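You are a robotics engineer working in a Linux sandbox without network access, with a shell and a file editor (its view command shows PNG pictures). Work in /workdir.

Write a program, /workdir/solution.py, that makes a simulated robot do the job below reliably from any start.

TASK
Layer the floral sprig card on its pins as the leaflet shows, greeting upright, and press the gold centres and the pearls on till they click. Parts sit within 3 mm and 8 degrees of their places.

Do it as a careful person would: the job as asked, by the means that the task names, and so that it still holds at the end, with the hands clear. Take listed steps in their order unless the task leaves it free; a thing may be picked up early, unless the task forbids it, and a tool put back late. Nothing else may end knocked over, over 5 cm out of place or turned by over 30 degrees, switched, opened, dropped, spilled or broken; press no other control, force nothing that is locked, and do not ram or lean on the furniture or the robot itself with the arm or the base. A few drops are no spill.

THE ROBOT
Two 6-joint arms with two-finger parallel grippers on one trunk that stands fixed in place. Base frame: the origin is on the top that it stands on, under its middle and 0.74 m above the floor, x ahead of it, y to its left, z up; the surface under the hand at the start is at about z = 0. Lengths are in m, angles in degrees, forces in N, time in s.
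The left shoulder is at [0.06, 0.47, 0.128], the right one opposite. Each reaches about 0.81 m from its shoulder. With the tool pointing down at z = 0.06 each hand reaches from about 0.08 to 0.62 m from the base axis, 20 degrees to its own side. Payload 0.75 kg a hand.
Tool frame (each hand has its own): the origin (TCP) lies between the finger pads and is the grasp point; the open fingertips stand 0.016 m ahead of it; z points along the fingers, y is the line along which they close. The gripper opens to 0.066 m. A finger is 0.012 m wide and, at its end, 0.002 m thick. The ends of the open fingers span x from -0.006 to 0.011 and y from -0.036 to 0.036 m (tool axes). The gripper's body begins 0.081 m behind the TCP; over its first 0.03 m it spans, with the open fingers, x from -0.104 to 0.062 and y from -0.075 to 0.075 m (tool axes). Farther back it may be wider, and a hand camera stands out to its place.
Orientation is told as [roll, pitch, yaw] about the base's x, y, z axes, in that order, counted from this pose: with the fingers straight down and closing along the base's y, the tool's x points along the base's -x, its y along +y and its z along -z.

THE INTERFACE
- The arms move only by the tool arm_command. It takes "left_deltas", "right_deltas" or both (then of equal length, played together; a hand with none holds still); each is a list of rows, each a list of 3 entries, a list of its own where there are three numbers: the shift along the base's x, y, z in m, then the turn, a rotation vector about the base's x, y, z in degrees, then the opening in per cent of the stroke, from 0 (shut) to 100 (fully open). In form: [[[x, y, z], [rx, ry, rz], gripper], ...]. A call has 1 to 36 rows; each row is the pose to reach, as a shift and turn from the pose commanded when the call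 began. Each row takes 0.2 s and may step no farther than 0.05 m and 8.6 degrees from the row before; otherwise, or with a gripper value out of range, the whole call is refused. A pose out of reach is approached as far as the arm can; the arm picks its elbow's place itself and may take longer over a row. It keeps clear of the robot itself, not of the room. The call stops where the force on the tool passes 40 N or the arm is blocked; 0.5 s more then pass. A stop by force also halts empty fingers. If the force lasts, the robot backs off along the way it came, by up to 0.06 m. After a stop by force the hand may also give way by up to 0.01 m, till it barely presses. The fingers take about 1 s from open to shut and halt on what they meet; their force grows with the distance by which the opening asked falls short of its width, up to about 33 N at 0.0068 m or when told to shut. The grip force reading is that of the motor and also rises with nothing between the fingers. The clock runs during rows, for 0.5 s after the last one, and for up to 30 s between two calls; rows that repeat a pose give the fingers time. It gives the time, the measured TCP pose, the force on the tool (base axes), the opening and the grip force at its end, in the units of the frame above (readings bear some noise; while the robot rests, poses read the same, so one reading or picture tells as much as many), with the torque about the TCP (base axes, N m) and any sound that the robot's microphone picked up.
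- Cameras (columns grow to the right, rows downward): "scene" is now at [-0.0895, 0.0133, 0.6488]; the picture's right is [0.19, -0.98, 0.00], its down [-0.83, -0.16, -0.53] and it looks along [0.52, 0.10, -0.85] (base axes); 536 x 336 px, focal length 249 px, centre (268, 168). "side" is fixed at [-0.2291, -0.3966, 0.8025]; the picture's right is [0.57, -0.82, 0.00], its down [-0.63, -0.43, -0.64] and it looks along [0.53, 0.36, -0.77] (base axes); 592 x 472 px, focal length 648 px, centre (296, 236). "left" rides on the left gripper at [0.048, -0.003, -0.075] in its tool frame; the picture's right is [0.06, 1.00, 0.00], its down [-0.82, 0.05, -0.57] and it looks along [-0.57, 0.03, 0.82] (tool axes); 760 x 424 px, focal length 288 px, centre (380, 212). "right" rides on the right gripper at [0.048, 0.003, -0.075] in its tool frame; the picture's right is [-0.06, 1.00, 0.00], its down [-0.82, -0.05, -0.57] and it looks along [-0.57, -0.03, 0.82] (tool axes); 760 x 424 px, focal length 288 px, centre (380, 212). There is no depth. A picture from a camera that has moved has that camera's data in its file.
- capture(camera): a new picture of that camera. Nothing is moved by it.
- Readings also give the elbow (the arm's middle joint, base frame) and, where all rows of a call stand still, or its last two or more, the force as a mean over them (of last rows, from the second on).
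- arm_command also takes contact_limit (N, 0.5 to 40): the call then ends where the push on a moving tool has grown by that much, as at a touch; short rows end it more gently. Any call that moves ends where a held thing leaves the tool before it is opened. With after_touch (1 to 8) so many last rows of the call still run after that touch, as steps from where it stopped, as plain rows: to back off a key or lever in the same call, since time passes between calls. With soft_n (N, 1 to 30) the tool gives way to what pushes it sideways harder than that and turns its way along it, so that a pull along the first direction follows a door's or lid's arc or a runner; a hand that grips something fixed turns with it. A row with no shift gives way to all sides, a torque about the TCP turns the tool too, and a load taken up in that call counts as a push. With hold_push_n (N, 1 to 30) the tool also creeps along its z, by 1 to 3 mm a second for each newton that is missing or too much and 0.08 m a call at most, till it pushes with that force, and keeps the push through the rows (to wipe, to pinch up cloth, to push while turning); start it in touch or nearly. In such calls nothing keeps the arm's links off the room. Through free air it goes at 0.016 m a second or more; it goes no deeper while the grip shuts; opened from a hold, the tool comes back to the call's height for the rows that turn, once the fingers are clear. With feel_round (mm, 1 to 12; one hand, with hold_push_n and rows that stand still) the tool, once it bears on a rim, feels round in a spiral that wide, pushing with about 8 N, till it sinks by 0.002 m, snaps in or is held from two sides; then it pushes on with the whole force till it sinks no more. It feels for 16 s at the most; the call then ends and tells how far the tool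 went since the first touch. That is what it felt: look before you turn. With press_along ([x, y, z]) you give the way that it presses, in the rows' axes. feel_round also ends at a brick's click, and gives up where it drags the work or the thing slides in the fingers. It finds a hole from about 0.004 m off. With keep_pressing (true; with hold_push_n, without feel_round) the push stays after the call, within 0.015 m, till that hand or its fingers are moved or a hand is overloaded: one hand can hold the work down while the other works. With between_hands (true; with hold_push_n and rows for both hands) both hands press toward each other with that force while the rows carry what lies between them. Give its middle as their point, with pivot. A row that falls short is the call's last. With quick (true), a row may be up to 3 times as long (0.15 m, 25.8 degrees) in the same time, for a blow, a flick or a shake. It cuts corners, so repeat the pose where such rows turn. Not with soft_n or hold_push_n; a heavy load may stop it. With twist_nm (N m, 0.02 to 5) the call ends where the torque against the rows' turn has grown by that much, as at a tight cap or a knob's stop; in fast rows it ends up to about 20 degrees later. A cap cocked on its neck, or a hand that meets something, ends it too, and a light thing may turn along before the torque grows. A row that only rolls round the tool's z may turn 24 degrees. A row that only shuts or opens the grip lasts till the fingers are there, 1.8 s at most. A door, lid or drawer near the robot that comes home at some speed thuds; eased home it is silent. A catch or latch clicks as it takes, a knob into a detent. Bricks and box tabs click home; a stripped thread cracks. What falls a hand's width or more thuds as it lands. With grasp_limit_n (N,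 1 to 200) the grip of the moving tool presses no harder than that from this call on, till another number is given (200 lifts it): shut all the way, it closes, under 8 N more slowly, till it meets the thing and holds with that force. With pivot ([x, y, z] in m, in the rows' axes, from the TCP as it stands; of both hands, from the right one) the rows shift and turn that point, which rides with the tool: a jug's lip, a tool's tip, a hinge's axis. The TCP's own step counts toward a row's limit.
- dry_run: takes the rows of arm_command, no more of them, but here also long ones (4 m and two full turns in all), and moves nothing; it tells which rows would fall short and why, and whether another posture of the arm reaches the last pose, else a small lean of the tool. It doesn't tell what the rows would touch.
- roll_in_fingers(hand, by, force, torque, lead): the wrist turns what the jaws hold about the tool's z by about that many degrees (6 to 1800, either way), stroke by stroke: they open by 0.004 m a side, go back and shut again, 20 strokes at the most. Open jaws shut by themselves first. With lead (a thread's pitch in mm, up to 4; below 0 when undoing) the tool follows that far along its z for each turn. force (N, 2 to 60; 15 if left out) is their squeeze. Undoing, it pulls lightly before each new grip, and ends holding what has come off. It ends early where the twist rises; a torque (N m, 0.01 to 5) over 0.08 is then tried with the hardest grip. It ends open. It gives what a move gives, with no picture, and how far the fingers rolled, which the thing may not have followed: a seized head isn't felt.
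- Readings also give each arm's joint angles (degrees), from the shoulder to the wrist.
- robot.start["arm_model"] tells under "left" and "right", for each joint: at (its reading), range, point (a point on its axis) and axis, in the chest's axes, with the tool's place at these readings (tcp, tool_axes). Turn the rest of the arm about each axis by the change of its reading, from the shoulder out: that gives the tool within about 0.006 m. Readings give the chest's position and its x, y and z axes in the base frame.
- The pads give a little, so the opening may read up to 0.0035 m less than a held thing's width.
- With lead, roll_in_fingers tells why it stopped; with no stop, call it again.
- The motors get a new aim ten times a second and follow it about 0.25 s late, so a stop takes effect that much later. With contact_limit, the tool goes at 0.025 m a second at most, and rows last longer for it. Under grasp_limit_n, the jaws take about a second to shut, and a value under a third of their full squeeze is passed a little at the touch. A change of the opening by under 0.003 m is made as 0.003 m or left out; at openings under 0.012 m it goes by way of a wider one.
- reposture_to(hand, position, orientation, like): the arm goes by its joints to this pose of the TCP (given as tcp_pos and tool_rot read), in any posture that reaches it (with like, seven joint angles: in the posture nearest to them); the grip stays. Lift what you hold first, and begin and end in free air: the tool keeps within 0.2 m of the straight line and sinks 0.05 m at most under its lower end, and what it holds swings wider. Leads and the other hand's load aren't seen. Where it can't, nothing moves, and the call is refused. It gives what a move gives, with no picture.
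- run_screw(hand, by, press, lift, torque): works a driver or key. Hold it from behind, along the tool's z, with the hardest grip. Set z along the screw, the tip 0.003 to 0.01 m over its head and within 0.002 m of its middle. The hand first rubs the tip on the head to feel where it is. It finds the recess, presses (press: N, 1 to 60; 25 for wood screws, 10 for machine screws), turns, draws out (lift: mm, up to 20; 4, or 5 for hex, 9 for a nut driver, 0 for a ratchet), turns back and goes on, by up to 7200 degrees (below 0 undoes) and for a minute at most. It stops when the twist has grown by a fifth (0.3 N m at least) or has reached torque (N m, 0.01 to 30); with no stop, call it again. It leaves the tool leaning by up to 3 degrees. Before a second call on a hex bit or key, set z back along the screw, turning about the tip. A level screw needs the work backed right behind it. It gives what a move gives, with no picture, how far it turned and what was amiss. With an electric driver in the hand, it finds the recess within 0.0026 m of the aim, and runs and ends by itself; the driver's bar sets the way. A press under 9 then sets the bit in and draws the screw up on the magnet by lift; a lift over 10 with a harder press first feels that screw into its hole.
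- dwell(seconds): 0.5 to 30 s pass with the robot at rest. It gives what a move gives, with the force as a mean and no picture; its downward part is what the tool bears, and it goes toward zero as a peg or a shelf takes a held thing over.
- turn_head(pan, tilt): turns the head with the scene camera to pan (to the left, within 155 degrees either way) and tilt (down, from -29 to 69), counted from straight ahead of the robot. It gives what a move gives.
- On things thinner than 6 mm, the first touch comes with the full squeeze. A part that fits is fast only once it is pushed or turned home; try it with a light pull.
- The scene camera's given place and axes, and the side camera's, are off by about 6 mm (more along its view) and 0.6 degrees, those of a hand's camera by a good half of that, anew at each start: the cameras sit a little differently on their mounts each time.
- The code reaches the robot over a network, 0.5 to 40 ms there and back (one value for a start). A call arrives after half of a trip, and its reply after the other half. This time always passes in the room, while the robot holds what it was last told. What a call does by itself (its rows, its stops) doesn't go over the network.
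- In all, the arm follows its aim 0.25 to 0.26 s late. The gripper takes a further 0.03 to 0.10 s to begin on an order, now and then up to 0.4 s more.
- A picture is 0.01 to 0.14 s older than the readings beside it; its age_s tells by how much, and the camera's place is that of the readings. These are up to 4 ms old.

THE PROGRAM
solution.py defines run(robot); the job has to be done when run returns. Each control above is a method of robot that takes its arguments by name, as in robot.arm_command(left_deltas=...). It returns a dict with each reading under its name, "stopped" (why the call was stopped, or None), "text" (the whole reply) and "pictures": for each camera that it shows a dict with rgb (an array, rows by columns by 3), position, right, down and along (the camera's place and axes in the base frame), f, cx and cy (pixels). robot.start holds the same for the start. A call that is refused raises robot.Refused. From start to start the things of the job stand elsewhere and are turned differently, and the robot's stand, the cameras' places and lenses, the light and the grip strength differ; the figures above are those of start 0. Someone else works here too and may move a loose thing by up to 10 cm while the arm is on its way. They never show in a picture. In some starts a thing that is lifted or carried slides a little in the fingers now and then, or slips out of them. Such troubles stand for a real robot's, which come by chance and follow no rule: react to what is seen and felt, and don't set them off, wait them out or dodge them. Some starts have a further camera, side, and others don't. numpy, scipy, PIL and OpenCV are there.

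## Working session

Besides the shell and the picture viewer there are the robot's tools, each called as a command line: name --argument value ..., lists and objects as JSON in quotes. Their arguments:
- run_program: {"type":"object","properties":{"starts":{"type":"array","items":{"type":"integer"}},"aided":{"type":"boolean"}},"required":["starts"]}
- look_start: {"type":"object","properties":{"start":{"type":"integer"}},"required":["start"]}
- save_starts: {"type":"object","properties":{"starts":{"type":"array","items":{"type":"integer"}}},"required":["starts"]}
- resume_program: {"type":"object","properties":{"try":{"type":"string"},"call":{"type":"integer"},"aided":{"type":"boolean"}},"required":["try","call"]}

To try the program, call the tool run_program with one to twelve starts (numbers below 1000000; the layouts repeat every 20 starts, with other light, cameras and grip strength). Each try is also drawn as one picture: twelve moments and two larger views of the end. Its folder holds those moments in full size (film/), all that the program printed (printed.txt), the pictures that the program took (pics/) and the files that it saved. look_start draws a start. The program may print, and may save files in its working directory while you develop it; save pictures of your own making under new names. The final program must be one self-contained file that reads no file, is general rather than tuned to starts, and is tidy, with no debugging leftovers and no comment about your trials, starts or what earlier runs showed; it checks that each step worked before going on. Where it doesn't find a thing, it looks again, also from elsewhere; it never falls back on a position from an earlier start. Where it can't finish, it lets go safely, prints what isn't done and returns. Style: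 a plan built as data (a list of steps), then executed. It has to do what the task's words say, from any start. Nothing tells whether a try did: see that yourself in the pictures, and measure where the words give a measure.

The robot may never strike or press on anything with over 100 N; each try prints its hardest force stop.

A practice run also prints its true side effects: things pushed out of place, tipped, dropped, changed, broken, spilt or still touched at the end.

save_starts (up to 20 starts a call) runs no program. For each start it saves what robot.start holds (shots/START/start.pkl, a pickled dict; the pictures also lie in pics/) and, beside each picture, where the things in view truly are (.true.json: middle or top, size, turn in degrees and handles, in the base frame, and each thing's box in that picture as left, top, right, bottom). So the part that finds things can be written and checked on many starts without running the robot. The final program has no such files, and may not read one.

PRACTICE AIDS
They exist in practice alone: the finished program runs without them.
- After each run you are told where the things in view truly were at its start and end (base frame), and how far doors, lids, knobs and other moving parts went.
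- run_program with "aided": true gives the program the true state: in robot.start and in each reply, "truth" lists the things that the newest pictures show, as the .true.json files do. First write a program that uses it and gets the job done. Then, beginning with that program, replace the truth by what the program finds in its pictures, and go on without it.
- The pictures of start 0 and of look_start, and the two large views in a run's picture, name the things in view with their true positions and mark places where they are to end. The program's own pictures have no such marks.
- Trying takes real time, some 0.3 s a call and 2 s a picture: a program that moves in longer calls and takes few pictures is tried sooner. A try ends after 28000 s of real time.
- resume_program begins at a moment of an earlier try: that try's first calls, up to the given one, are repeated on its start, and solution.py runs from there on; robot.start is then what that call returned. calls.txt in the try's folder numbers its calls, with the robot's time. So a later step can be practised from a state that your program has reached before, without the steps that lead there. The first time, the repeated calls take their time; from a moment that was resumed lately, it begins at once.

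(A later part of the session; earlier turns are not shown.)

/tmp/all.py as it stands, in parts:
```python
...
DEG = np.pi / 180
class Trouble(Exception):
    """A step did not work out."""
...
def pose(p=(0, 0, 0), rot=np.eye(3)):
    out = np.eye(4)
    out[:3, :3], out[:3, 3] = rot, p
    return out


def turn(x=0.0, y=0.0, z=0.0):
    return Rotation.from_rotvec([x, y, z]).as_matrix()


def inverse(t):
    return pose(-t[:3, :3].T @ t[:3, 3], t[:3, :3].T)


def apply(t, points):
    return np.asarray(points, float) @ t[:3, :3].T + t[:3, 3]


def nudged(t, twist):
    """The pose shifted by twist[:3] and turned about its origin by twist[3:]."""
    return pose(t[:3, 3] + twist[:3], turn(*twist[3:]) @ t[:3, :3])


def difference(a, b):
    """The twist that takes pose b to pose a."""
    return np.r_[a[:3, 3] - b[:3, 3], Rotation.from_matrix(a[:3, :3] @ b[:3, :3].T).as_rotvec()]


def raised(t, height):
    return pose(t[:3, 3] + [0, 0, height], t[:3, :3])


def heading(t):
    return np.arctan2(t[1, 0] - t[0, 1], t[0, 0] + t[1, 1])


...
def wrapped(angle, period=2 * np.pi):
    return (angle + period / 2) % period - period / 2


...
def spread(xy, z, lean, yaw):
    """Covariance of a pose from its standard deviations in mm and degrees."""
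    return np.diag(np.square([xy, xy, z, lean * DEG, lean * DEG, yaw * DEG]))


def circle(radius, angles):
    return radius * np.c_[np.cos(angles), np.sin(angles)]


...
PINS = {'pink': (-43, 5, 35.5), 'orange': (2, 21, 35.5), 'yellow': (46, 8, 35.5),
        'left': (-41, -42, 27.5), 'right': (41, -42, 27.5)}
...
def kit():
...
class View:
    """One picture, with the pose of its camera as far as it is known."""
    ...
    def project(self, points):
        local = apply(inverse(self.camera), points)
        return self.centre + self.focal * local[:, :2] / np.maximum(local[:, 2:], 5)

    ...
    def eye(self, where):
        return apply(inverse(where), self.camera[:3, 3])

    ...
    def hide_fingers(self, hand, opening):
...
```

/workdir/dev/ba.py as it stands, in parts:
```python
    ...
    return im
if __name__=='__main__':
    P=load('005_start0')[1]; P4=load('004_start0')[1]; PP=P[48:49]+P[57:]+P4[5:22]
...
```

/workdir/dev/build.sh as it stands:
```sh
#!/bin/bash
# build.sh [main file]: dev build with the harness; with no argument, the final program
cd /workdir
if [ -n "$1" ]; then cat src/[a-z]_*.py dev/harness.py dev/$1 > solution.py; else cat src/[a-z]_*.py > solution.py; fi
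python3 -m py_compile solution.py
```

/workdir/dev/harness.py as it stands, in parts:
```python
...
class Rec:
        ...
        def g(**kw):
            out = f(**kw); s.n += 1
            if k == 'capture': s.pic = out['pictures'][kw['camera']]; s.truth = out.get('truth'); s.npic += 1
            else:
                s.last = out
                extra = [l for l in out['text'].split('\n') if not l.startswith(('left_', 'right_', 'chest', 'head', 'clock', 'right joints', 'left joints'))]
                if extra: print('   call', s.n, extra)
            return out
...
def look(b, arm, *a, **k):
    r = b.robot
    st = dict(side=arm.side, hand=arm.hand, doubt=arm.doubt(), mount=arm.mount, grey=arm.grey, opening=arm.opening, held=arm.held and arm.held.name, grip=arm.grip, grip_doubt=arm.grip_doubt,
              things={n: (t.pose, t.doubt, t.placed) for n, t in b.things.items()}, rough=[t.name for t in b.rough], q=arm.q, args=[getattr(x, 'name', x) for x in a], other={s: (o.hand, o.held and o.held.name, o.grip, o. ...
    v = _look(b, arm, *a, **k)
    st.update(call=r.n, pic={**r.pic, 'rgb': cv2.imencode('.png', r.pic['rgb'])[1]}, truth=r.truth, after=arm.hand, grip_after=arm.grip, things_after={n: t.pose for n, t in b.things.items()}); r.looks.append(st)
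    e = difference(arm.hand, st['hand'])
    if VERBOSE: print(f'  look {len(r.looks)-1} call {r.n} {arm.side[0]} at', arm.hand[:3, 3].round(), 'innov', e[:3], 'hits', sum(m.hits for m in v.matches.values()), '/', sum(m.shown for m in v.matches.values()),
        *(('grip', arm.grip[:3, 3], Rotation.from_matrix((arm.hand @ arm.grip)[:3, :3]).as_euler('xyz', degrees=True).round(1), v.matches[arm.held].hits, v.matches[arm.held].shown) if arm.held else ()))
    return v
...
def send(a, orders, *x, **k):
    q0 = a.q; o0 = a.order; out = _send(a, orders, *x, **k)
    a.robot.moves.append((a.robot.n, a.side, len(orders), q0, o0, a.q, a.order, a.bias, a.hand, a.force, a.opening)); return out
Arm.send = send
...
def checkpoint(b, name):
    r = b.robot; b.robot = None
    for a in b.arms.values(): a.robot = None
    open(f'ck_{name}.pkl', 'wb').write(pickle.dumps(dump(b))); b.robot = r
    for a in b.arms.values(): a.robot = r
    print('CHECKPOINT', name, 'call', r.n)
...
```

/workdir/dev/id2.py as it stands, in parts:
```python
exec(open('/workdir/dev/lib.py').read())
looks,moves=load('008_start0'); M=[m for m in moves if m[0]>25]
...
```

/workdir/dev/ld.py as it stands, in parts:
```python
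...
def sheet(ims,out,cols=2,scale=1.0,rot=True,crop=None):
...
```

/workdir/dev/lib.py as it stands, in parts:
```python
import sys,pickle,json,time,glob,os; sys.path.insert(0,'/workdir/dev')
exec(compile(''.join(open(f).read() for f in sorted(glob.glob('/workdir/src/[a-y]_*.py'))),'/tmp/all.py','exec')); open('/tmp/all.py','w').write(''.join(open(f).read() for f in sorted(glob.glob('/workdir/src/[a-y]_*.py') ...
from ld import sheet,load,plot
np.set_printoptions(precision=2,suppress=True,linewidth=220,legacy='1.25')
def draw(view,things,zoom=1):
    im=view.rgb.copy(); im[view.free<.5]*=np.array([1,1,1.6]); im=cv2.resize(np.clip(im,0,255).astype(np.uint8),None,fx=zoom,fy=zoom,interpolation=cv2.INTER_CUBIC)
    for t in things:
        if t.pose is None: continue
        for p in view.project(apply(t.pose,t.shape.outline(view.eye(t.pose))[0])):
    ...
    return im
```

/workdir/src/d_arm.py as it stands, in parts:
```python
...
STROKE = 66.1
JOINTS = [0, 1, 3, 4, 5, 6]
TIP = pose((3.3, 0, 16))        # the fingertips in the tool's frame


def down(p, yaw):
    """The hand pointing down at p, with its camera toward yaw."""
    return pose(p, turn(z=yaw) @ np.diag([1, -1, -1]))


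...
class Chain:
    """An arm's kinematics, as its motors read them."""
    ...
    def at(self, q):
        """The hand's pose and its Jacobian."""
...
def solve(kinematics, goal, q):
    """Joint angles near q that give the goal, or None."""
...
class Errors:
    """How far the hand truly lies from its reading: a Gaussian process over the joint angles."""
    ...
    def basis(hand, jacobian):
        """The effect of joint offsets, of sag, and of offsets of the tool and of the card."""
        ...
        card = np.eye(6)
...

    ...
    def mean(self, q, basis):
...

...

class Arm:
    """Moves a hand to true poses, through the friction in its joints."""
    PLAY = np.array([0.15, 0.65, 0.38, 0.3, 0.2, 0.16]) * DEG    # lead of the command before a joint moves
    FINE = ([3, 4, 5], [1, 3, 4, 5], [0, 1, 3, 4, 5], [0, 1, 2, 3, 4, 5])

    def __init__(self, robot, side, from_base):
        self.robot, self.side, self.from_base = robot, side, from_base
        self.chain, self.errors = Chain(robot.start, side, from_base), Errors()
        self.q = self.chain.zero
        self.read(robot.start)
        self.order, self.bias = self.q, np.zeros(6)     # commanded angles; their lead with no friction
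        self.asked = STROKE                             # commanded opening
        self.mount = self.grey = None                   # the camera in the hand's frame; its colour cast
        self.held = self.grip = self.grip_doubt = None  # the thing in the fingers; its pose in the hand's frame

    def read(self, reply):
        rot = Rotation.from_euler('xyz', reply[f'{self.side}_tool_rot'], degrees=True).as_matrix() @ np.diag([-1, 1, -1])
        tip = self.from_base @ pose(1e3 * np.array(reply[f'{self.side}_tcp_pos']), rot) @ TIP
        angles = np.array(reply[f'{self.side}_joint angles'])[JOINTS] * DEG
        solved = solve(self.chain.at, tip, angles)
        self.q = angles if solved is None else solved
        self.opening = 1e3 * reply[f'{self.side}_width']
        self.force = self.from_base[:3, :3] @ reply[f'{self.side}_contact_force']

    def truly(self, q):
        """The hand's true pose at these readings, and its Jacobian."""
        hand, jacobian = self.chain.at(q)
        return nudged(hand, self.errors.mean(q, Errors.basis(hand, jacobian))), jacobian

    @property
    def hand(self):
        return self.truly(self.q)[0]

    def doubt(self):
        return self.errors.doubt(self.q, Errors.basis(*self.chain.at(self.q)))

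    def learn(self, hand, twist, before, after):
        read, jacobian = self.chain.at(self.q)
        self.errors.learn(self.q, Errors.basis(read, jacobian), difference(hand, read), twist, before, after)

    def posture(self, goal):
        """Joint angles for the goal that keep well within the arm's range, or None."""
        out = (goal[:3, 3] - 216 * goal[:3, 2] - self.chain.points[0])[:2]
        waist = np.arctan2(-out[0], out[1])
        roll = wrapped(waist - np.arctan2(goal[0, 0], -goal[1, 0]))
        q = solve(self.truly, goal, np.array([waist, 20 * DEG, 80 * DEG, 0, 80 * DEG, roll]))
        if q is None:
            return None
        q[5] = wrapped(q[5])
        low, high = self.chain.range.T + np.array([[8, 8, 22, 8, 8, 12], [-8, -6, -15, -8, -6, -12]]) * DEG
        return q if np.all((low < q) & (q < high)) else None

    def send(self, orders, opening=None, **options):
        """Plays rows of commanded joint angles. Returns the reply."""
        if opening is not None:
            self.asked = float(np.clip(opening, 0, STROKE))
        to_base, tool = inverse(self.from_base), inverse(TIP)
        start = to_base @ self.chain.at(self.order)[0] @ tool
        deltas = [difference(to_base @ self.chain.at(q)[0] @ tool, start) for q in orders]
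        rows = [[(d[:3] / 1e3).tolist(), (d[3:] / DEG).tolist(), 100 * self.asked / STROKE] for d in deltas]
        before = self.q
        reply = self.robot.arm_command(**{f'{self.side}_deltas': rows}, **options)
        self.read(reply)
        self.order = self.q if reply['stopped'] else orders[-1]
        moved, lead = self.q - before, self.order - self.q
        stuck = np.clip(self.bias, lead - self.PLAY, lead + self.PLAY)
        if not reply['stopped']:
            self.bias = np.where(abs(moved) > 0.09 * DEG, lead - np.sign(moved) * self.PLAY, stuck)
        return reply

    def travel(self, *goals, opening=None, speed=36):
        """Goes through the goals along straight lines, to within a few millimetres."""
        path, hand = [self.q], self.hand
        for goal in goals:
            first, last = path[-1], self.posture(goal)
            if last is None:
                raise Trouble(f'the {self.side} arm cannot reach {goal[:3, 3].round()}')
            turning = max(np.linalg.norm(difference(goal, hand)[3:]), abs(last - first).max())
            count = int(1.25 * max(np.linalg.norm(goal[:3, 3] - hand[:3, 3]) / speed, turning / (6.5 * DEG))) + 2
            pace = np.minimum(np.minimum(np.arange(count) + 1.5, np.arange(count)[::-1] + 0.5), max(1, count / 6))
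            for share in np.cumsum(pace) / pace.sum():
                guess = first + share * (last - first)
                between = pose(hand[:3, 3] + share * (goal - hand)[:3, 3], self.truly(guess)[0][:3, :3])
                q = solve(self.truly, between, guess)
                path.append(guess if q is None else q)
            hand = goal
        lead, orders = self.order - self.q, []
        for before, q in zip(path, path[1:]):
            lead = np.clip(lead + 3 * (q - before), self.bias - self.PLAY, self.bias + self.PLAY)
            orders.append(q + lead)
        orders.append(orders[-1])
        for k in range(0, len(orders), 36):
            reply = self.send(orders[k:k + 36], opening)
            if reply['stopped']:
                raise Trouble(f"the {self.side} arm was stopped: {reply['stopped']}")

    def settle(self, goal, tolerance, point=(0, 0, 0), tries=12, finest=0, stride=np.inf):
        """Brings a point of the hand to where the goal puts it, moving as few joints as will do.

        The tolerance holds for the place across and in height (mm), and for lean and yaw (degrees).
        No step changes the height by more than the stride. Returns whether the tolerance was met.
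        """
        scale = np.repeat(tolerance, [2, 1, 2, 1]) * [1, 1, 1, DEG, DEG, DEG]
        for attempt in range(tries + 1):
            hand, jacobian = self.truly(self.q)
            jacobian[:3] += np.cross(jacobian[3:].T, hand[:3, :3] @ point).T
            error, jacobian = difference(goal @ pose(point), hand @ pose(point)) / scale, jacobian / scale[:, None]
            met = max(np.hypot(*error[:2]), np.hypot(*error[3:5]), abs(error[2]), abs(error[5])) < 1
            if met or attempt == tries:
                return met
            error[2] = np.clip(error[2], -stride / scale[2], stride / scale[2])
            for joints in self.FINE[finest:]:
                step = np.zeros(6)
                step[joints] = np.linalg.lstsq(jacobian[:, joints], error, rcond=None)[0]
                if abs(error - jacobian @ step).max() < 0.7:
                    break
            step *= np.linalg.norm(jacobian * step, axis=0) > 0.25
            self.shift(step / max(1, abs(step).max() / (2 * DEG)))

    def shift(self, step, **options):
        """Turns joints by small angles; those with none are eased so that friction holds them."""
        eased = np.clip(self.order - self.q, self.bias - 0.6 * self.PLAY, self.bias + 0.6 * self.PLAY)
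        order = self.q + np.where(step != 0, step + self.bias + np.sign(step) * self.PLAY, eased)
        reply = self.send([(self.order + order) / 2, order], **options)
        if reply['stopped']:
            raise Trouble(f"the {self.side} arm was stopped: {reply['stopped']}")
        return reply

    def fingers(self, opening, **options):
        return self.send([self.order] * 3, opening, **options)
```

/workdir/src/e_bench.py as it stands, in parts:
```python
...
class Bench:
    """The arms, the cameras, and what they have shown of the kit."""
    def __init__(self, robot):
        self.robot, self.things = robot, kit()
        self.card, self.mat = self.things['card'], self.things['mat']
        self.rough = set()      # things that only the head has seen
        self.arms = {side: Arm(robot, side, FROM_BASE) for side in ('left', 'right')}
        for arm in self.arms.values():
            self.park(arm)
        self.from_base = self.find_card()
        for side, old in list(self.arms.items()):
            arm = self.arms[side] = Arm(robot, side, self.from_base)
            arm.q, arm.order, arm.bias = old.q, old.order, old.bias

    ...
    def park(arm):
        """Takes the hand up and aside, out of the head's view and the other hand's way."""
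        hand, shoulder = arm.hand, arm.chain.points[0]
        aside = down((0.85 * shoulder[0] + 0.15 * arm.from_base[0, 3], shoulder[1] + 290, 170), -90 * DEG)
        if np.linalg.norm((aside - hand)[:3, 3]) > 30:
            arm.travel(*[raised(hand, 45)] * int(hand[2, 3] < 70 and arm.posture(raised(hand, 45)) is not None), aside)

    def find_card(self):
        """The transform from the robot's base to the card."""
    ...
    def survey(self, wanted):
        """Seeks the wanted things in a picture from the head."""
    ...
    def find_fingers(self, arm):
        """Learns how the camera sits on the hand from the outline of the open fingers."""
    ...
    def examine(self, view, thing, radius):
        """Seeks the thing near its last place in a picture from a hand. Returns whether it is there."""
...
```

run_program --starts '[0]'

```text
start 0: the program ran to its end; ended at 0 s after 1 calls; force stops 0; side effects: none; picture: runs/009_start0/film.png
truly, at the start (base frame, m): inked panel middle [0.198, 0.22, 0.024], turned -90.0 degrees; sprig stem middle [0.325, 0.223, 0.023], turned -90.0 degrees; leaf pair middle [0.343, -0.305, 0.022], turned -90.0 degrees; large pink blossom middle [0.255, -0.227, 0.026], turned -90.0 degrees; small pink blossom middle [0.167, -0.156, 0.025], turned -90.0 degrees; leaf pair middle [0.255, -0.305, 0.022], turned -90.0 degrees; large orange blossom middle [0.167, -0.227, 0.026], turned -90.0 degrees; small orange blossom middle [0.343, -0.156, 0.025], turned -90.0 degrees; leaf pair middle [0.167, -0.305, 0.022], turned -90.0 degrees; large yellow blossom middle [0.343, -0.227, 0.026], turned -90.0 degrees; small yellow blossom middle [0.255, -0.156, 0.025], turned -90.0 degrees; greeting banner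 middle [0.366, -0.01, 0.025], turned -90.0 degrees; gold flower centre middle [0.355, -0.097, 0.016], turned 70.0 degrees; gold flower centre middle [0.387, -0.114, 0.016], turned -179.0 degrees; gold flower centre middle [0.31, -0.01, 0.016], turned -90.0 degrees; white pearl middle [0.38, 0.124, 0.015], turned 123.0 degrees
truly, at the end (base frame, m): inked panel middle [0.198, 0.22, 0.024], turned -90.0 degrees; sprig stem middle [0.325, 0.223, 0.023], turned -90.0 degrees; leaf pair middle [0.343, -0.305, 0.022], turned -90.0 degrees; large pink blossom middle [0.255, -0.227, 0.026], turned -90.0 degrees; small pink blossom middle [0.167, -0.156, 0.025], turned -90.0 degrees; leaf pair middle [0.255, -0.305, 0.022], turned -90.0 degrees; large orange blossom middle [0.167, -0.227, 0.026], turned -90.0 degrees; small orange blossom middle [0.343, -0.156, 0.025], turned -90.0 degrees; leaf pair middle [0.167, -0.305, 0.022], turned -90.0 degrees; large yellow blossom middle [0.343, -0.227, 0.026], turned -90.0 degrees; small yellow blossom middle [0.255, -0.156, 0.025], turned -90.0 degrees; greeting banner middle [0.366, -0.01, 0.025], turned -90.0 degrees; gold flower centre middle [0.355, -0.097, 0.016], turned 70.0 degrees; gold flower centre middle [0.387, -0.114, 0.016], turned -179.0 degrees; gold flower centre middle [0.31, -0.01, 0.016], turned -90.0 degrees; white pearl middle [0.38, 0.124, 0.015], turned 123.0 degrees
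Traceback (most recent call last):
  File "solution.py", line 907, in run
    try: main(r)
         ~~~~^^^
  File "solution.py", line 921, in main
    sync(a, down((2, 21, 90), 0)); a.send([a.order + np.array([0, 1.5, 0, 0, 0, 0]) * DEG] * 2); a.send([a.order - np.array([0, .8, 0, 0, 0, 0]) * DEG] * 2)
    ~~~~^^^^^^^^^^^^^^^^^^^^^^^^^
  File "solution.py", line 919, in sync
    out = r.reposture_to(hand=a.side, position=(t[:3, 3] / 1e3).tolist(), orientation=Rotation.from_matrix(t[:3, :3] @ np.diag([-1, 1, -1])).as_euler('xyz', degrees=True).tolist(), like=np.insert(q / DEG, 2, 0).tolist())
  File "solution.py", line 855, in g
    out = f(**kw); s.n += 1
Refused: it found no way there; nothing moved

calls 0 pics 0 real 0
```

```bash
cd /workdir && sed -i "s/    sync(a, down((2, 21, 90), 0));/    sync(Arm(r, 'left', FB), down((-400, 140, 170), -90 * DEG)); sync(a, down((400, 140, 170), -90 * DEG)); a.travel(down((2, 21, 90), 0));/" dev/m3.py && dev/build.sh m3.py
```

```text
(no output)
```

run_program --starts '[0]'

```text
start 0: the program ran to its end; ended at 141 s after 113 calls; force stops 0; side effects: none; picture: runs/010_start0/film.png
truly, at the start (base frame, m): inked panel middle [0.198, 0.22, 0.024], turned -90.0 degrees; sprig stem middle [0.325, 0.223, 0.023], turned -90.0 degrees; leaf pair middle [0.343, -0.305, 0.022], turned -90.0 degrees; large pink blossom middle [0.255, -0.227, 0.026], turned -90.0 degrees; small pink blossom middle [0.167, -0.156, 0.025], turned -90.0 degrees; leaf pair middle [0.255, -0.305, 0.022], turned -90.0 degrees; large orange blossom middle [0.167, -0.227, 0.026], turned -90.0 degrees; small orange blossom middle [0.343, -0.156, 0.025], turned -90.0 degrees; leaf pair middle [0.167, -0.305, 0.022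], turned -90.0 degrees; large yellow blossom middle [0.343, -0.227, 0.026], turned -90.0 degrees; small yellow blossom middle [0.255, -0.156, 0.025], turned -90.0 degrees; greeting banner middle [0.366, -0.01, 0.025], turned -90.0 degrees; gold flower centre middle [0.355, -0.097, 0.016], turned 70.0 degrees; gold flower centre middle [0.387, -0.114, 0.016], turned -179.0 degrees; gold flower centre middle [0.31, -0.01, 0.016], turned -90.0 degrees; white pearl middle [0.38, 0.124, 0.015], turned 123.0 degrees
truly, at the end (base frame, m): inked panel middle [0.198, 0.22, 0.024], turned -90.0 degrees; sprig stem middle [0.325, 0.223, 0.023], turned -90.0 degrees; leaf pair middle [0.343, -0.305, 0.022], turned -90.0 degrees; large pink blossom middle [0.255, -0.227, 0.026], turned -90.0 degrees; small pink blossom middle [0.167, -0.156, 0.025], turned -90.0 degrees; leaf pair middle [0.255, -0.305, 0.022], turned -90.0 degrees; large orange blossom middle [0.167, -0.227, 0.026], turned -90.0 degrees; small orange blossom middle [0.343, -0.156, 0.025], turned -90.0 degrees; leaf pair middle [0.167, -0.305, 0.022], turned -90.0 degrees; large yellow blossom middle [0.343, -0.227, 0.026], turned -90.0 degrees; small yellow blossom middle [0.255, -0.156, 0.025], turned -90.0 degrees; greeting banner middle [0.366, -0.01, 0.025], turned -90.0 degrees; gold flower centre middle [0.355, -0.097, 0.016], turned 70.0 degrees; gold flower centre middle [0.387, -0.114, 0.016], turned -179.0 degrees; gold flower centre middle [0.31, -0.01, 0.016], turned -90.0 degrees; white pearl middle [0.38, 0.124, 0.015], turned 123.0 degrees
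[3, 4] [-1.2, -1.2, 0] mean [0.29 0.21] std [0.1  0.24] others [0.03 0.04 0.11 0.   0.   0.18]
[3, 4] [-1.2, 0] mean [0.34 0.4 ] std [0.08 0.15] others [0.03 0.06 0.11 0.   0.   0.12]
[3, 4] [-0.8, -0.8, 0] mean [0.3  0.32] std [0.1  0.16] others [0.02 0.03 0.11 0.   0.   0.12]
[3, 4] [-1.2, -1.2, -0.6, 0] mean [0.24 0.25] std [0.11 0.16] others [0.04 0.04 0.09 0.   0.   0.12]
[3, 4] [0.8, -0.8, 0.5, -0.4, 0] mean [0.1  0.12] std [0.06 0.07] others [0.04 0.03 0.05 0.   0.   0.13]
[3, 4] [-1.0, -1.0, 0.4, 0] mean [ 0.03 -0.06] std [0.07 0.11] others [0.03 0.05 0.09 0.   0.   0.19]
[0, 2] [-1.2, -1.2, 0] mean [0.07 0.13] std [0.08 0.14] others [0.   0.03 0.   0.09 0.11 0.1 ]
[0, 2] [-1.2, 0] mean [ 0.21 -0.35] std [0.05 0.14] others [0.   0.05 0.   0.03 0.23 0.19]
[0, 2] [-0.8, -0.8, 0] mean [ 0.11 -0.2 ] std [0.07 0.23] others [0.   0.05 0.   0.09 0.14 0.13]
[0, 2] [-1.2, -1.2, -0.6, 0] mean [ 0.15 -0.07] std [0.12 0.22] others [0.   0.04 0.   0.09 0.24 0.14]
[0, 2] [0.8, -0.8, 0.5, -0.4, 0] mean [ 0.04 -0.45] std [0.06 0.18] others [0.   0.04 0.   0.1  0.34 0.11]
[0, 2] [-1.0, -1.0, 0.4, 0] mean [-0.   -0.09] std [0.11 0.18] others [0.   0.04 0.   0.08 0.24 0.17]
calls 113 pics 0 real 100
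```

```bash
cd /workdir && python3 - <<'E'
s=open('src/d_arm.py').read()
i=s.index('class Arm:')
s=s[:i]+'''class Arm:
    """Moves a hand to true poses, through the friction in its joints."""
    # How far the command leads a joint that turns backward, and one that turns forward, at 500 mm of reach.
    LEADS = np.array([[-0.14, -1.9, -0.8, -0.2, -0.2, -0.15], [0.18, -0.35, -0.1, 0.35, 0.4, 0.2]]) * DEG
    SHAKE = np.array([0.8, -0.8, 0.5, -0.4, 0]) * DEG       # leaves a wrist joint in the middle of its play
    WRIST = np.isin(np.arange(6), (3, 4))
    FINE = ([3, 4, 5], [1, 3, 4, 5], [1, 2, 3, 4, 5], [0, 1, 2, 3, 4, 5])

    def __init__(self, robot, side, from_base):
        self.robot, self.side, self.from_base = robot, side, from_base
        self.chain, self.errors = Chain(robot.start, side, from_base), Errors()
        self.leads = self.LEADS.copy()
        self.read(robot.start)
        self.order, self.asked = self.q, STROKE         # commanded angles and opening
        self.mount = self.grey = None                   # the camera in the hand's frame; its colour cast
        self.held = self.grip = self.grip_doubt = None  # the thing in the fingers; its pose in the hand's frame

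    def read(self, reply):
        rot = Rotation.from_euler('xyz', reply[f'{self.side}_tool_rot'], degrees=True).as_matrix() @ UPRIGHT
        tip = self.from_base @ pose(1e3 * np.array(reply[f'{self.side}_tcp_pos']), rot) @ TIP
        angles = np.array(reply[f'{self.side}_joint angles'])[JOINTS] * DEG
        solved = solve(self.chain.at, tip, angles)
        self.q = angles if solved is None else solved
        self.opening = 1e3 * reply[f'{self.side}_width']
        self.force = self.from_base[:3, :3] @ reply[f'{self.side}_contact_force']

    def truly(self, q):
        """The hand's true pose at these readings, and its Jacobian."""
        hand, jacobian = self.chain.at(q)
        return nudged(hand, self.errors.mean(q, Errors.basis(hand, jacobian))), jacobian

    @property
    def hand(self):
        return self.truly(self.q)[0]

    def doubt(self):
        return self.errors.doubt(self.q, Errors.basis(*self.chain.at(self.q)))

    def learn(self, hand, twist, before, after):
        read, jacobian = self.chain.at(self.q)
        self.errors.learn(self.q, Errors.basis(read, jacobian), difference(hand, read), twist, before, after)

    def posture(self, goal):
        """Joint angles for the goal that keep well within the arm's range, or None."""
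        out = (goal[:3, 3] - 216 * goal[:3, 2] - self.chain.points[0])[:2]
        waist = np.arctan2(-out[0], out[1])
        roll = wrapped(waist - np.arctan2(goal[0, 0], -goal[1, 0]))
        q = solve(self.truly, goal, np.array([waist, 20 * DEG, 80 * DEG, 0, 80 * DEG, roll]))
        if q is None:
            return None
        q[5] = wrapped(q[5])
        low, high = self.chain.range.T + np.array([[8, 8, 22, 8, 8, 12], [-8, -6, -15, -8, -6, -12]]) * DEG
        return q if np.all((low < q) & (q < high)) else None

    def tool(self, q):
        """The TCP's pose in the base frame, as it is read at these angles."""
        return inverse(self.from_base) @ self.chain.at(q)[0] @ inverse(TIP)

    def load(self, q):
        """By how much the arm's weight scales the leads."""
        reach = np.linalg.norm((apply(self.chain.at(q)[0], (0, 0, -150)) - self.chain.points[0])[:2]) / 500
        return np.array([[1, reach, (1 + reach) / 2, 1, 1, 1], np.ones(6)])

    def eased(self):
        """Commanded angles at which friction surely holds each joint where it is."""
        low, high = self.leads * self.load(self.q)
        return self.q + np.clip(self.order - self.q, 0.7 * low + 0.3 * high, 0.3 * low + 0.7 * high)

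    def note_leads(self, ways):
        """Learns from the lead that is left after each joint was sent the given way."""
        load = self.load(self.q)
        misses = np.clip((self.order - self.q) / load - self.leads, -0.5 * DEG, 0.5 * DEG)
        self.leads += 0.4 * misses * np.array([ways < 0, ways > 0]) * ~self.WRIST
        self.leads[0] = np.minimum(self.leads[0], self.leads[1] - 0.15 * DEG)

    def anchor(self):
        """Sets the commanded pose outright, as rows only shift it."""
        order = self.eased()
        tool = self.tool(order)
        try:
            self.read(self.robot.reposture_to(
                hand=self.side, position=(tool[:3, 3] / 1e3).tolist(), like=np.insert(order / DEG, 2, 0).tolist(),
                orientation=Rotation.from_matrix(tool[:3, :3] @ UPRIGHT).as_euler('xyz', degrees=True).tolist()))
            self.order = order
        except self.robot.Refused:
            pass

    def send(self, orders, opening=None, **options):
        """Plays rows of commanded joint angles. Returns the reply."""
        if opening is not None:
            self.asked = float(np.clip(opening, 0, STROKE))
        start = self.tool(self.order)
        deltas = [difference(self.tool(q), start) for q in orders]
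        rows = [[(d[:3] / 1e3).tolist(), (d[3:] / DEG).tolist(), 100 * self.asked / STROKE] for d in deltas]
        reply = self.robot.arm_command(**{f'{self.side}_deltas': rows}, **options)
        self.read(reply)
        self.order = self.q if reply['stopped'] else orders[-1]
        if reply['stopped']:
            raise Trouble(f"the {self.side} arm was stopped: {reply['stopped']}")
        return reply

    def travel(self, *goals, opening=None, speed=36):
        """Goes through the goals along straight lines, to within a few millimetres."""
        path, hand = [self.q], self.hand
        for goal in goals:
            first, last = path[-1], self.posture(goal)
            if last is None:
                raise Trouble(f'the {self.side} arm cannot reach {goal[:3, 3].round()}')
            turning = max(np.linalg.norm(difference(goal, hand)[3:]), abs(last - first).max())
            count = int(1.25 * max(np.linalg.norm(goal[:3, 3] - hand[:3, 3]) / speed, turning / (6.5 * DEG))) + 2
            pace = np.minimum(np.minimum(np.arange(count) + 1.5, np.arange(count)[::-1] + 0.5), max(1, count / 6))
            for share in np.cumsum(pace) / pace.sum():
                guess = first + share * (last - first)
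                between = pose(hand[:3, 3] + share * (goal - hand)[:3, 3], self.truly(guess)[0][:3, :3])
                q = solve(self.truly, between, guess)
                path.append(guess if q is None else q)
            hand = goal
        lead, orders = self.order - self.q, []
        for before, q in zip(path, path[1:]):
            low, high = self.leads * self.load(q)
            lead = np.clip(lead + 10 * (q - before), low, high)
            orders.append(q + lead)
        orders.append(orders[-1])
        for k in range(0, len(orders), 36):
            self.send(orders[k:k + 36], opening)
        self.note_leads(np.float64(lead >= high) - (lead <= low))

    def settle(self, goal, tolerance, point=(0, 0, 0), tries=8, stride=np.inf, shake=True):
        """Brings a point of the hand to where the goal puts it, moving as few joints as will do.

        The tolerance holds for the place across and in height (mm), and for lean and yaw (degrees).
        No step changes the height by more than the stride. Returns whether the tolerance was met.
        """
        scale = np.repeat(tolerance, [2, 1, 2, 1]) * [1, 1, 1, DEG, DEG, DEG]
        for attempt in range(tries + 1):
            hand, jacobian = self.truly(self.q)
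            jacobian[:3] += np.cross(jacobian[3:].T, hand[:3, :3] @ point).T
            error, jacobian = difference(goal @ pose(point), hand @ pose(point)) / scale, jacobian / scale[:, None]
            met = max(np.hypot(*error[:2]), np.hypot(*error[3:5]), abs(error[2]), abs(error[5])) < 1
            if met or attempt == tries:
                return met
            error[2] = np.clip(error[2], -stride / scale[2], stride / scale[2])
            for joints in self.FINE:
                step, firm = np.zeros(6), np.array([3, 3, 1, 1, 1, 1])
                step[joints] = np.linalg.lstsq(jacobian[:, joints] * firm[:, None], error * firm, rcond=None)[0]
                left = error - jacobian @ step
                if max(np.hypot(*left[3:5]), abs(left).max()) < 0.85:
                    break
            step *= np.linalg.norm(jacobian * step, axis=0) > 0.3
            self.shift(step / max(1, abs(step).max() / (3 * DEG)), shake)

    def shift(self, step, shake=False):
        """Turns joints by small angles; those with none are eased so that friction holds them."""
        low, high = self.leads * self.load(self.q)
        shaken = self.WRIST & (step != 0) & shake
        lead = np.where(shaken, (low + high) / 2, np.where(step > 0, high, low))
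        first, last = (np.where(step != 0, self.q + lead + share * step, self.eased()) for share in (0.5, 1))
        orders = np.array([first] + [last] * (4 if shaken.any() else 1))
        self.send(orders + np.outer(self.SHAKE[:len(orders)], shaken))
        self.note_leads(np.sign(step))
        self.leads += 0.7 * shaken * np.clip(self.order - self.q - lead, -DEG, DEG)

    def swung(self, goal, height):
        """The pose at that height above the goal from which the shoulder alone brings the hand to it."""
        shoulder = self.truly(self.q)[1][:, 1]
        return nudged(goal, shoulder * height / shoulder[2])

    def swing(self, height):
        """Changes the hand's height by the shoulder alone, which keeps it on a sure arc."""
        self.shift(np.eye(6)[1] * height / self.truly(self.q)[1][2, 1])

    def fingers(self, opening, **options):
        return self.send([self.eased()] * 2, opening, **options)
'''
s=s.replace("TIP = pose((3.3, 0, 16))        # the fingertips in the tool's frame","TIP = pose((3.3, 0, 16))        # the fingertips in the tool's frame\nUPRIGHT = np.diag([-1, 1, -1])  # the tool's axes when its angles read zero")
open('src/d_arm.py','w').write(s)
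s=open('src/e_bench.py').read()
s=s.replace("arm.q, arm.order, arm.bias = old.q, old.order, old.bias","arm.q, arm.order = old.q, old.order")
s=s.replace("is not None), aside)\n","is not None), aside)\n        arm.anchor()\n")
open('src/e_bench.py','w').write(s)
s=open('dev/harness.py').read()
s=s.replace("a.order, a.bias, a.hand","a.order, a.leads.mean(0), a.hand")
open('dev/harness.py','w').write(s)
E
cat > dev/m1.py <<'E'
def main(r):
    b = Bench(r); b.survey(list(b.things.values())[2:]); a = b.arms['right']
    for arm in b.arms.values(): print(b.find_fingers(arm), arm.mount[:3, 3])
    for p, yaw in (((20, -10, 90), -70), ((60, 0, 60), 0), ((170, 40, 70), -20)):
        a.travel(down(p, yaw * DEG)); b.look(a)
    checkpoint(b, 'cal')
    for name, pin, ang, hy, width, gz, seat in (('leaves 1', 'pink', 108, -72, 13.8, -1, 14.3), ('large orange', 'orange', 18, 0, 38, 5, 14.3), ('small orange', 'orange', 54, 0, 28, 5, 18.3), ('large yellow', 'yellow', 36, -18, 34, 5, 14.3)):
        t = b.things[name]; print(name)
        rel = (hy - ang) * DEG
        def grasp(): return down(t.pose[:3, 3] + [0, 0, gz], -40 * DEG + wrapped(heading(t.pose) + rel + 40 * DEG, t.shape.period))
        a.travel(raised(a.hand, 10), raised(grasp(), 35), opening=60); print('travel err', difference(a.hand, raised(grasp(), 35))[:3]); v = b.look(a); print(b.examine(v, t, 25), t.pose[:3, 3], heading(t.pose) / DEG)
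        a.travel(raised(grasp(), 4), opening=width + 14); b.look(a)
        a.settle(grasp(), (0.5, 1, 2, 2))
        h = a.hand; out = a.fingers(0, grasp_limit_n=6); print('width', a.opening, r.last['right_finger_force'], difference(a.hand, h)[:3])
        a.held, a.grip, a.grip_doubt = t, inverse(a.hand) @ t.pose, spread(1, 1, 3, 3)
        a.settle(raised(a.hand, 8), (2, 2, 3, 3), stride=3, shake=False); a.travel(raised(a.hand, 20)); b.look(a)
        def goal(z):
            target = pose((*PINS[pin][:2], z), turn(z=ang * DEG))
            target = max((target @ pose(rot=turn(z=k * t.shape.period)) @ inverse(a.grip) for k in range(5)), key=lambda g: g[:3, 0] @ [np.cos(hy * DEG), np.sin(hy * DEG), 0])
            return target
        a.travel(raised(goal(50), 5), goal(43)); print('travel err', difference(a.hand, goal(43))[:3]); b.look(a)
        a.settle(a.swung(goal(35), 3), (0.4, 1, 2, 2), point=a.grip[:3, 3]); b.look(a)
        a.settle(a.swung(goal(35), 3), (0.4, 1, 2, 2), point=a.grip[:3, 3])
        a.swing(32.5 - (a.hand @ a.grip)[2, 3]); print('swung to', (a.hand @ a.grip)[:3, 3] - [*PINS[pin][:2], 0], a.force); b.look(a)
        a.settle(goal(seat + 3), (1.2, 1.5, 3, 3), point=a.grip[:3, 3], stride=4, shake=False); b.look(a)
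        t.pose = raised(a.hand @ a.grip, 0); t.pose[2, 3] = seat; t.doubt = spread(1, 1.5, 3, 4); a.held = None
        a.fingers(a.opening + 10); a.travel(raised(a.hand, 35)); a.fingers(66); v = b.look(a)
        print('placed', t.pose[:3, 3], Rotation.from_matrix(t.pose[:3, :3]).as_euler('xyz', degrees=True), v.matches.get(t)); print(a.leads / DEG)
E
dev/build.sh m1.py
```

```text
(no output)
```

run_program --starts '[0]'

```text
start 0: the program ran to its end; ended at 60 s after 53 calls; force stops 0; side effects: sprig orange large is still touched; picture: runs/011_start0/film.png
truly, at the start (base frame, m): inked panel middle [0.198, 0.22, 0.024], turned -90.0 degrees; sprig stem middle [0.325, 0.223, 0.023], turned -90.0 degrees; leaf pair middle [0.343, -0.305, 0.022], turned -90.0 degrees; large pink blossom middle [0.255, -0.227, 0.026], turned -90.0 degrees; small pink blossom middle [0.167, -0.156, 0.025], turned -90.0 degrees; leaf pair middle [0.255, -0.305, 0.022], turned -90.0 degrees; large orange blossom middle [0.167, -0.227, 0.026], turned -90.0 degrees; small orange blossom middle [0.343, -0.156, 0.025], turned -90.0 degrees; leaf pair middle [0.167, -0.305, 0.022], turned -90.0 degrees; large yellow blossom middle [0.343, -0.227, 0.026], turned -90.0 degrees; small yellow blossom middle [0.255, -0.156, 0.025], turned -90.0 degrees; greeting banner middle [0.366, -0.01, 0.025], turned -90.0 degrees; gold flower centre middle [0.355, -0.097, 0.016], turned 70.0 degrees; gold flower centre middle [0.387, -0.114, 0.016], turned -179.0 degrees; gold flower centre middle [0.31, -0.01, 0.016], turned -90.0 degrees; white pearl middle [0.38, 0.124, 0.015], turned 123.0 degrees
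truly, at the end (base frame, m): inked panel middle [0.198, 0.22, 0.024], turned -90.0 degrees; sprig stem middle [0.325, 0.223, 0.023], turned -90.0 degrees; leaf pair middle [0.343, -0.305, 0.022], turned -90.0 degrees; large pink blossom middle [0.255, -0.227, 0.026], turned -90.0 degrees; small pink blossom middle [0.167, -0.156, 0.025], turned -90.0 degrees; leaf pair middle [0.255, -0.305, 0.022], turned -90.0 degrees; large orange blossom middle [0.16, -0.224, 0.029], turned -101.0 degrees; small orange blossom middle [0.343, -0.156, 0.025], turned -90.0 degrees; leaf pair middle [0.213, 0.033, 0.015], turned -162.0 degrees; large yellow blossom middle [0.343, -0.227, 0.026], turned -90.0 degrees; small yellow blossom middle [0.255, -0.156, 0.025], turned -90.0 degrees; greeting banner middle [0.366, -0.01, 0.025], turned -90.0 degrees; gold flower centre middle [0.355, -0.097, 0.016], turned 70.0 degrees; gold flower centre middle [0.387, -0.114, 0.016], turned -179.0 degrees; gold flower centre middle [0.31, -0.01, 0.016], turned -90.0 degrees; white pearl middle [0.38, 0.124, 0.015], turned 123.0 degrees
4 -2.22] [ -0.7  -3.1 -72. ] 75 81
  settle True xy [0.4 0.8 0.2 0.5 0.4] z [-15.4 -10.   -7.4  -3.7   0. ] rot [0.1 0.5 0. ] F [13. -4. -0.]
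  look 9 call 41 r at [-42.   4.  14.] innov [ 0.56 -0.1  -0.69] hits 112 / 122 grip [-0.95  0.03 -2.31] [  0.9  -0.6 -71.9] 73 80
  look 10 call 45 r at [-41.   2.  49.] innov [ 0.23 -0.81  0.15] hits 217 / 251
placed [-42.42   4.16  16.06] [  0.27  -1.74 -71.69] Match(shown=96, hits=94)
[[-0.15 -1.85 -1.03 -0.37 -0.21 -0.27]
 [ 0.12 -0.27 -0.21  0.18  0.39  0.21]]
large orange
travel err [-1.75  1.3  -0.33]
  look 11 call 47 r at [216. -39.  61.] innov [0.5  0.44 0.03] hits 537 / 625
True [216.8  -41.15  21.  ] 0.04195045425793421
  look 12 call 49 r at [215. -40.  31.] innov [-0.35  0.11  0.02] hits 384 / 435
  settle True xy [2.7 0.4] z [-5.3  0.1] rot [0.2 0.7 0.2] F [ 3. -1.  1.]
width 39.5 0.1 [-0.07 -0.72 -0.09]
   call 53 ['stopped in row 2 (right hand): the held thing left the tool; the commanded pose is now the measured one']
Traceback (most recent call last):
  File "solution.py", line 951, in run
    try: main(r)
         ~~~~^^^
  File "solution.py", line 971, in main
    a.settle(raised(a.hand, 8), (2, 2, 3, 3), stride=3, shake=False); a.travel(raised(a.hand, 20)); b.look(a)
    ~~~~~~~~^^^^^^^^^^^^^^^^^^^^^^^^^^^^^^^^^^^^^^^^^^^^^^^^^^^^^^^^
  File "solution.py", line 926, in settle
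    n = len(a.robot.moves); pt = np.array(k.get('point', x[0] if x else (0, 0, 0)), float); e0 = apply(goal, pt) - apply(a.hand, pt); ok = _settle(a, goal, tol, *x, **k)
                                                                                                                                           ~~~~~~~^^^^^^^^^^^^^^^^^^^^^^^
  File "solution.py", line 728, in settle
    self.shift(step / max(1, abs(step).max() / (3 * DEG)), shake)
    ~~~~~~~~~~^^^^^^^^^^^^^^^^^^^^^^^^^^^^^^^^^^^^^^^^^^^^^^^^^^^
  File "solution.py", line 737, in shift
    self.send(orders + np.outer(self.SHAKE[:len(orders)], shaken))
    ~~~~~~~~~^^^^^^^^^^^^^^^^^^^^^^^^^^^^^^^^^^^^^^^^^^^^^^^^^^^^^
  File "solution.py", line 921, in send
    q0 = a.q; o0 = a.order; out = _send(a, orders, *x, **k)
                                  ~~~~~^^^^^^^^^^^^^^^^^^^^
  File "solution.py", line 677, in send
    raise Trouble(f"the {self.side} arm was stopped: {reply['stopped']}")
<run_path>.Trouble: the right arm was stopped: stopped in row 2 (right hand): the held thing left the tool; the commanded pose is now the measured one

calls 53 pics 17 real 84
```

```bash
cd /workdir && head -32 runs/011_start0/printed.txt; cat > dev/show.py <<'E'
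exec(open('/workdir/dev/lib.py').read())
def mkview(st,after=True):
    pic={**st['pic'],'rgb':cv2.imdecode(st['pic']['rgb'],1)}
    hand=st['after'] if after else st['hand']
    v=View(pic,st['grey'],hand@st['mount']); v.hide_fingers(hand,st['opening'])
    T=kit()
    for n,t in T.items():
        if n in st['things']:
            t.pose=st['things_after'][n] if after else st['things'][n][0]; t.doubt=st['things'][n][1]; t.placed=st['things'][n][2]
    if st['held']: T[st['held']].pose=hand@(st['grip_after'] if after else st['grip'])
    return v,T
if __name__=='__main__':
    looks,moves=load(sys.argv[1]); ims=[]
    opts=dict(a.split('=') for a in sys.argv[2:] if '=' in a); z=float(opts.get('z',1)); crop=eval(opts.get('crop','None'))
    for k in [int(a) for a in sys.argv[2:] if '=' not in a]:
        v,T=mkview(looks[k])
        if opts.get('raw'): v.free[:]=1; T={}
        im=draw(v,T.values(),z)
        if not opts.get('raw'):
            for p in PINS.values():
                px=v.project(np.array([p]))[0]
                if abs(px).max()<2000: cv2.circle(im,tuple(np.round(((px+.5)*z-.5)*16).astype(int)),24,(0,0,255),-1,cv2.LINE_AA,4)
        if crop: im=im[int(crop[1]*z):int(crop[3]*z),int(crop[0]*z):int(crop[2]*z)].copy()
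        cv2.putText(im,str(k),(5,22),0,.8,(255,0,0),2); ims.append(im)
    sheet(ims,'s',int(opts.get('cols',2)),rot=False)
E
python3 dev/show.py 011_start0 6 7 8 9 10 12
```

```text
True [ 44.51  -5.96 -92.34]
True [ 43.04   3.4  -86.16]
  look 0 call 13 r at [ 26. -25.  93.] innov [  3.94 -14.83   3.13] hits 201 / 221
  look 1 call 15 r at [59. -0. 61.] innov [ 0.28 -1.06  0.02] hits 275 / 295
  look 2 call 17 r at [170.  38.  71.] innov [ 0.88 -2.15  1.12] hits 413 / 435
CHECKPOINT cal call 17
leaves 1
travel err [ 0.38  0.43 -0.56]
  look 3 call 19 r at [292. -41.  56.] innov [-0.84 -0.94  1.56] hits 450 / 494
True [295.9  -41.16  21.  ] -0.012846202893385963
  look 4 call 21 r at [296. -41.  24.] innov [-0.17 -0.01 -0.52] hits 291 / 332
  settle True xy [0.3 0.5] z [-3.6  0.6] rot [0.5 0.1 0.2] F [ 0. -1. -1.]
width 15.0 0.0 [ 0.61 -0.49  0.02]
  settle True xy [0.  1.2 0.2] z [8.  5.1 1.5] rot [-0.5 -0.8  0. ] F [-4.  3. -4.]
  look 5 call 27 r at [298. -42.  46.] innov [-0.01  0.07  0.05] hits 300 / 328 grip [-1.03  0.01 -2.12] [ 1.6 -1.5 -2.5] 70 82
travel err [-0.26 -0.99 -2.73]
  look 6 call 29 r at [-42.   3.  38.] innov [ 0.59  0.14 -0.48] hits 141 / 147 grip [-1.02  0.03 -2.2 ] [ -0.2  -0.5 -72. ] 78 81
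  settle True xy [1.3 0.3 0.5 1.  0.2] z [-1.9  3.1  1.3  1.  -0.5] rot [0.5 0.1 0.1] F [-11.   4.  -2.]
  look 7 call 34 r at [-43.   4.  36.] innov [ 0.02 -0.04  0.11] hits 139 / 145 grip [-1.02  0.04 -2.26] [ -0.8  -0.3 -72.1] 77 81
  settle True xy [0.3] z [-0.7] rot [ 0.7 -0.3  0.1] F [-11.   4.  -2.]
swung to [ 0.53 -0.27 32.49] [ 4.71 -0.87  2.3 ]
  look 8 call 36 r at [-43.   4.  30.] innov [-0.46 -0.07  0.26] hits 128 / 136 grip [-0.91  0.04 -2.22] [ -0.7  -3.1 -72. ] 75 81
  settle True xy [0.4 0.8 0.2 0.5 0.4] z [-15.4 -10.   -7.4  -3.7   0. ] rot [0.1 0.5 0. ] F [13. -4. -0.]
  look 9 call 41 r at [-42.   4.  14.] innov [ 0.56 -0.1  -0.69] hits 112 / 122 grip [-0.95  0.03 -2.31] [  0.9  -0.6 -71.9] 73 80
  look 10 call 45 r at [-41.   2.  49.] innov [ 0.23 -0.81  0.15] hits 217 / 251
placed [-42.42   4.16  16.06] [  0.27  -1.74 -71.69] Match(shown=96, hits=94)
[[-0.15 -1.85 -1.03 -0.37 -0.21 -0.27]
 [ 0.12 -0.27 -0.21  0.18  0.39  0.21]]
large orange
travel err [-1.75  1.3  -0.33]
  look 11 call 47 r at [216. -39.  61.] innov [0.5  0.44 0.03] hits 537 / 625
True [216.8  -41.15  21.  ] 0.04195045425793421
```

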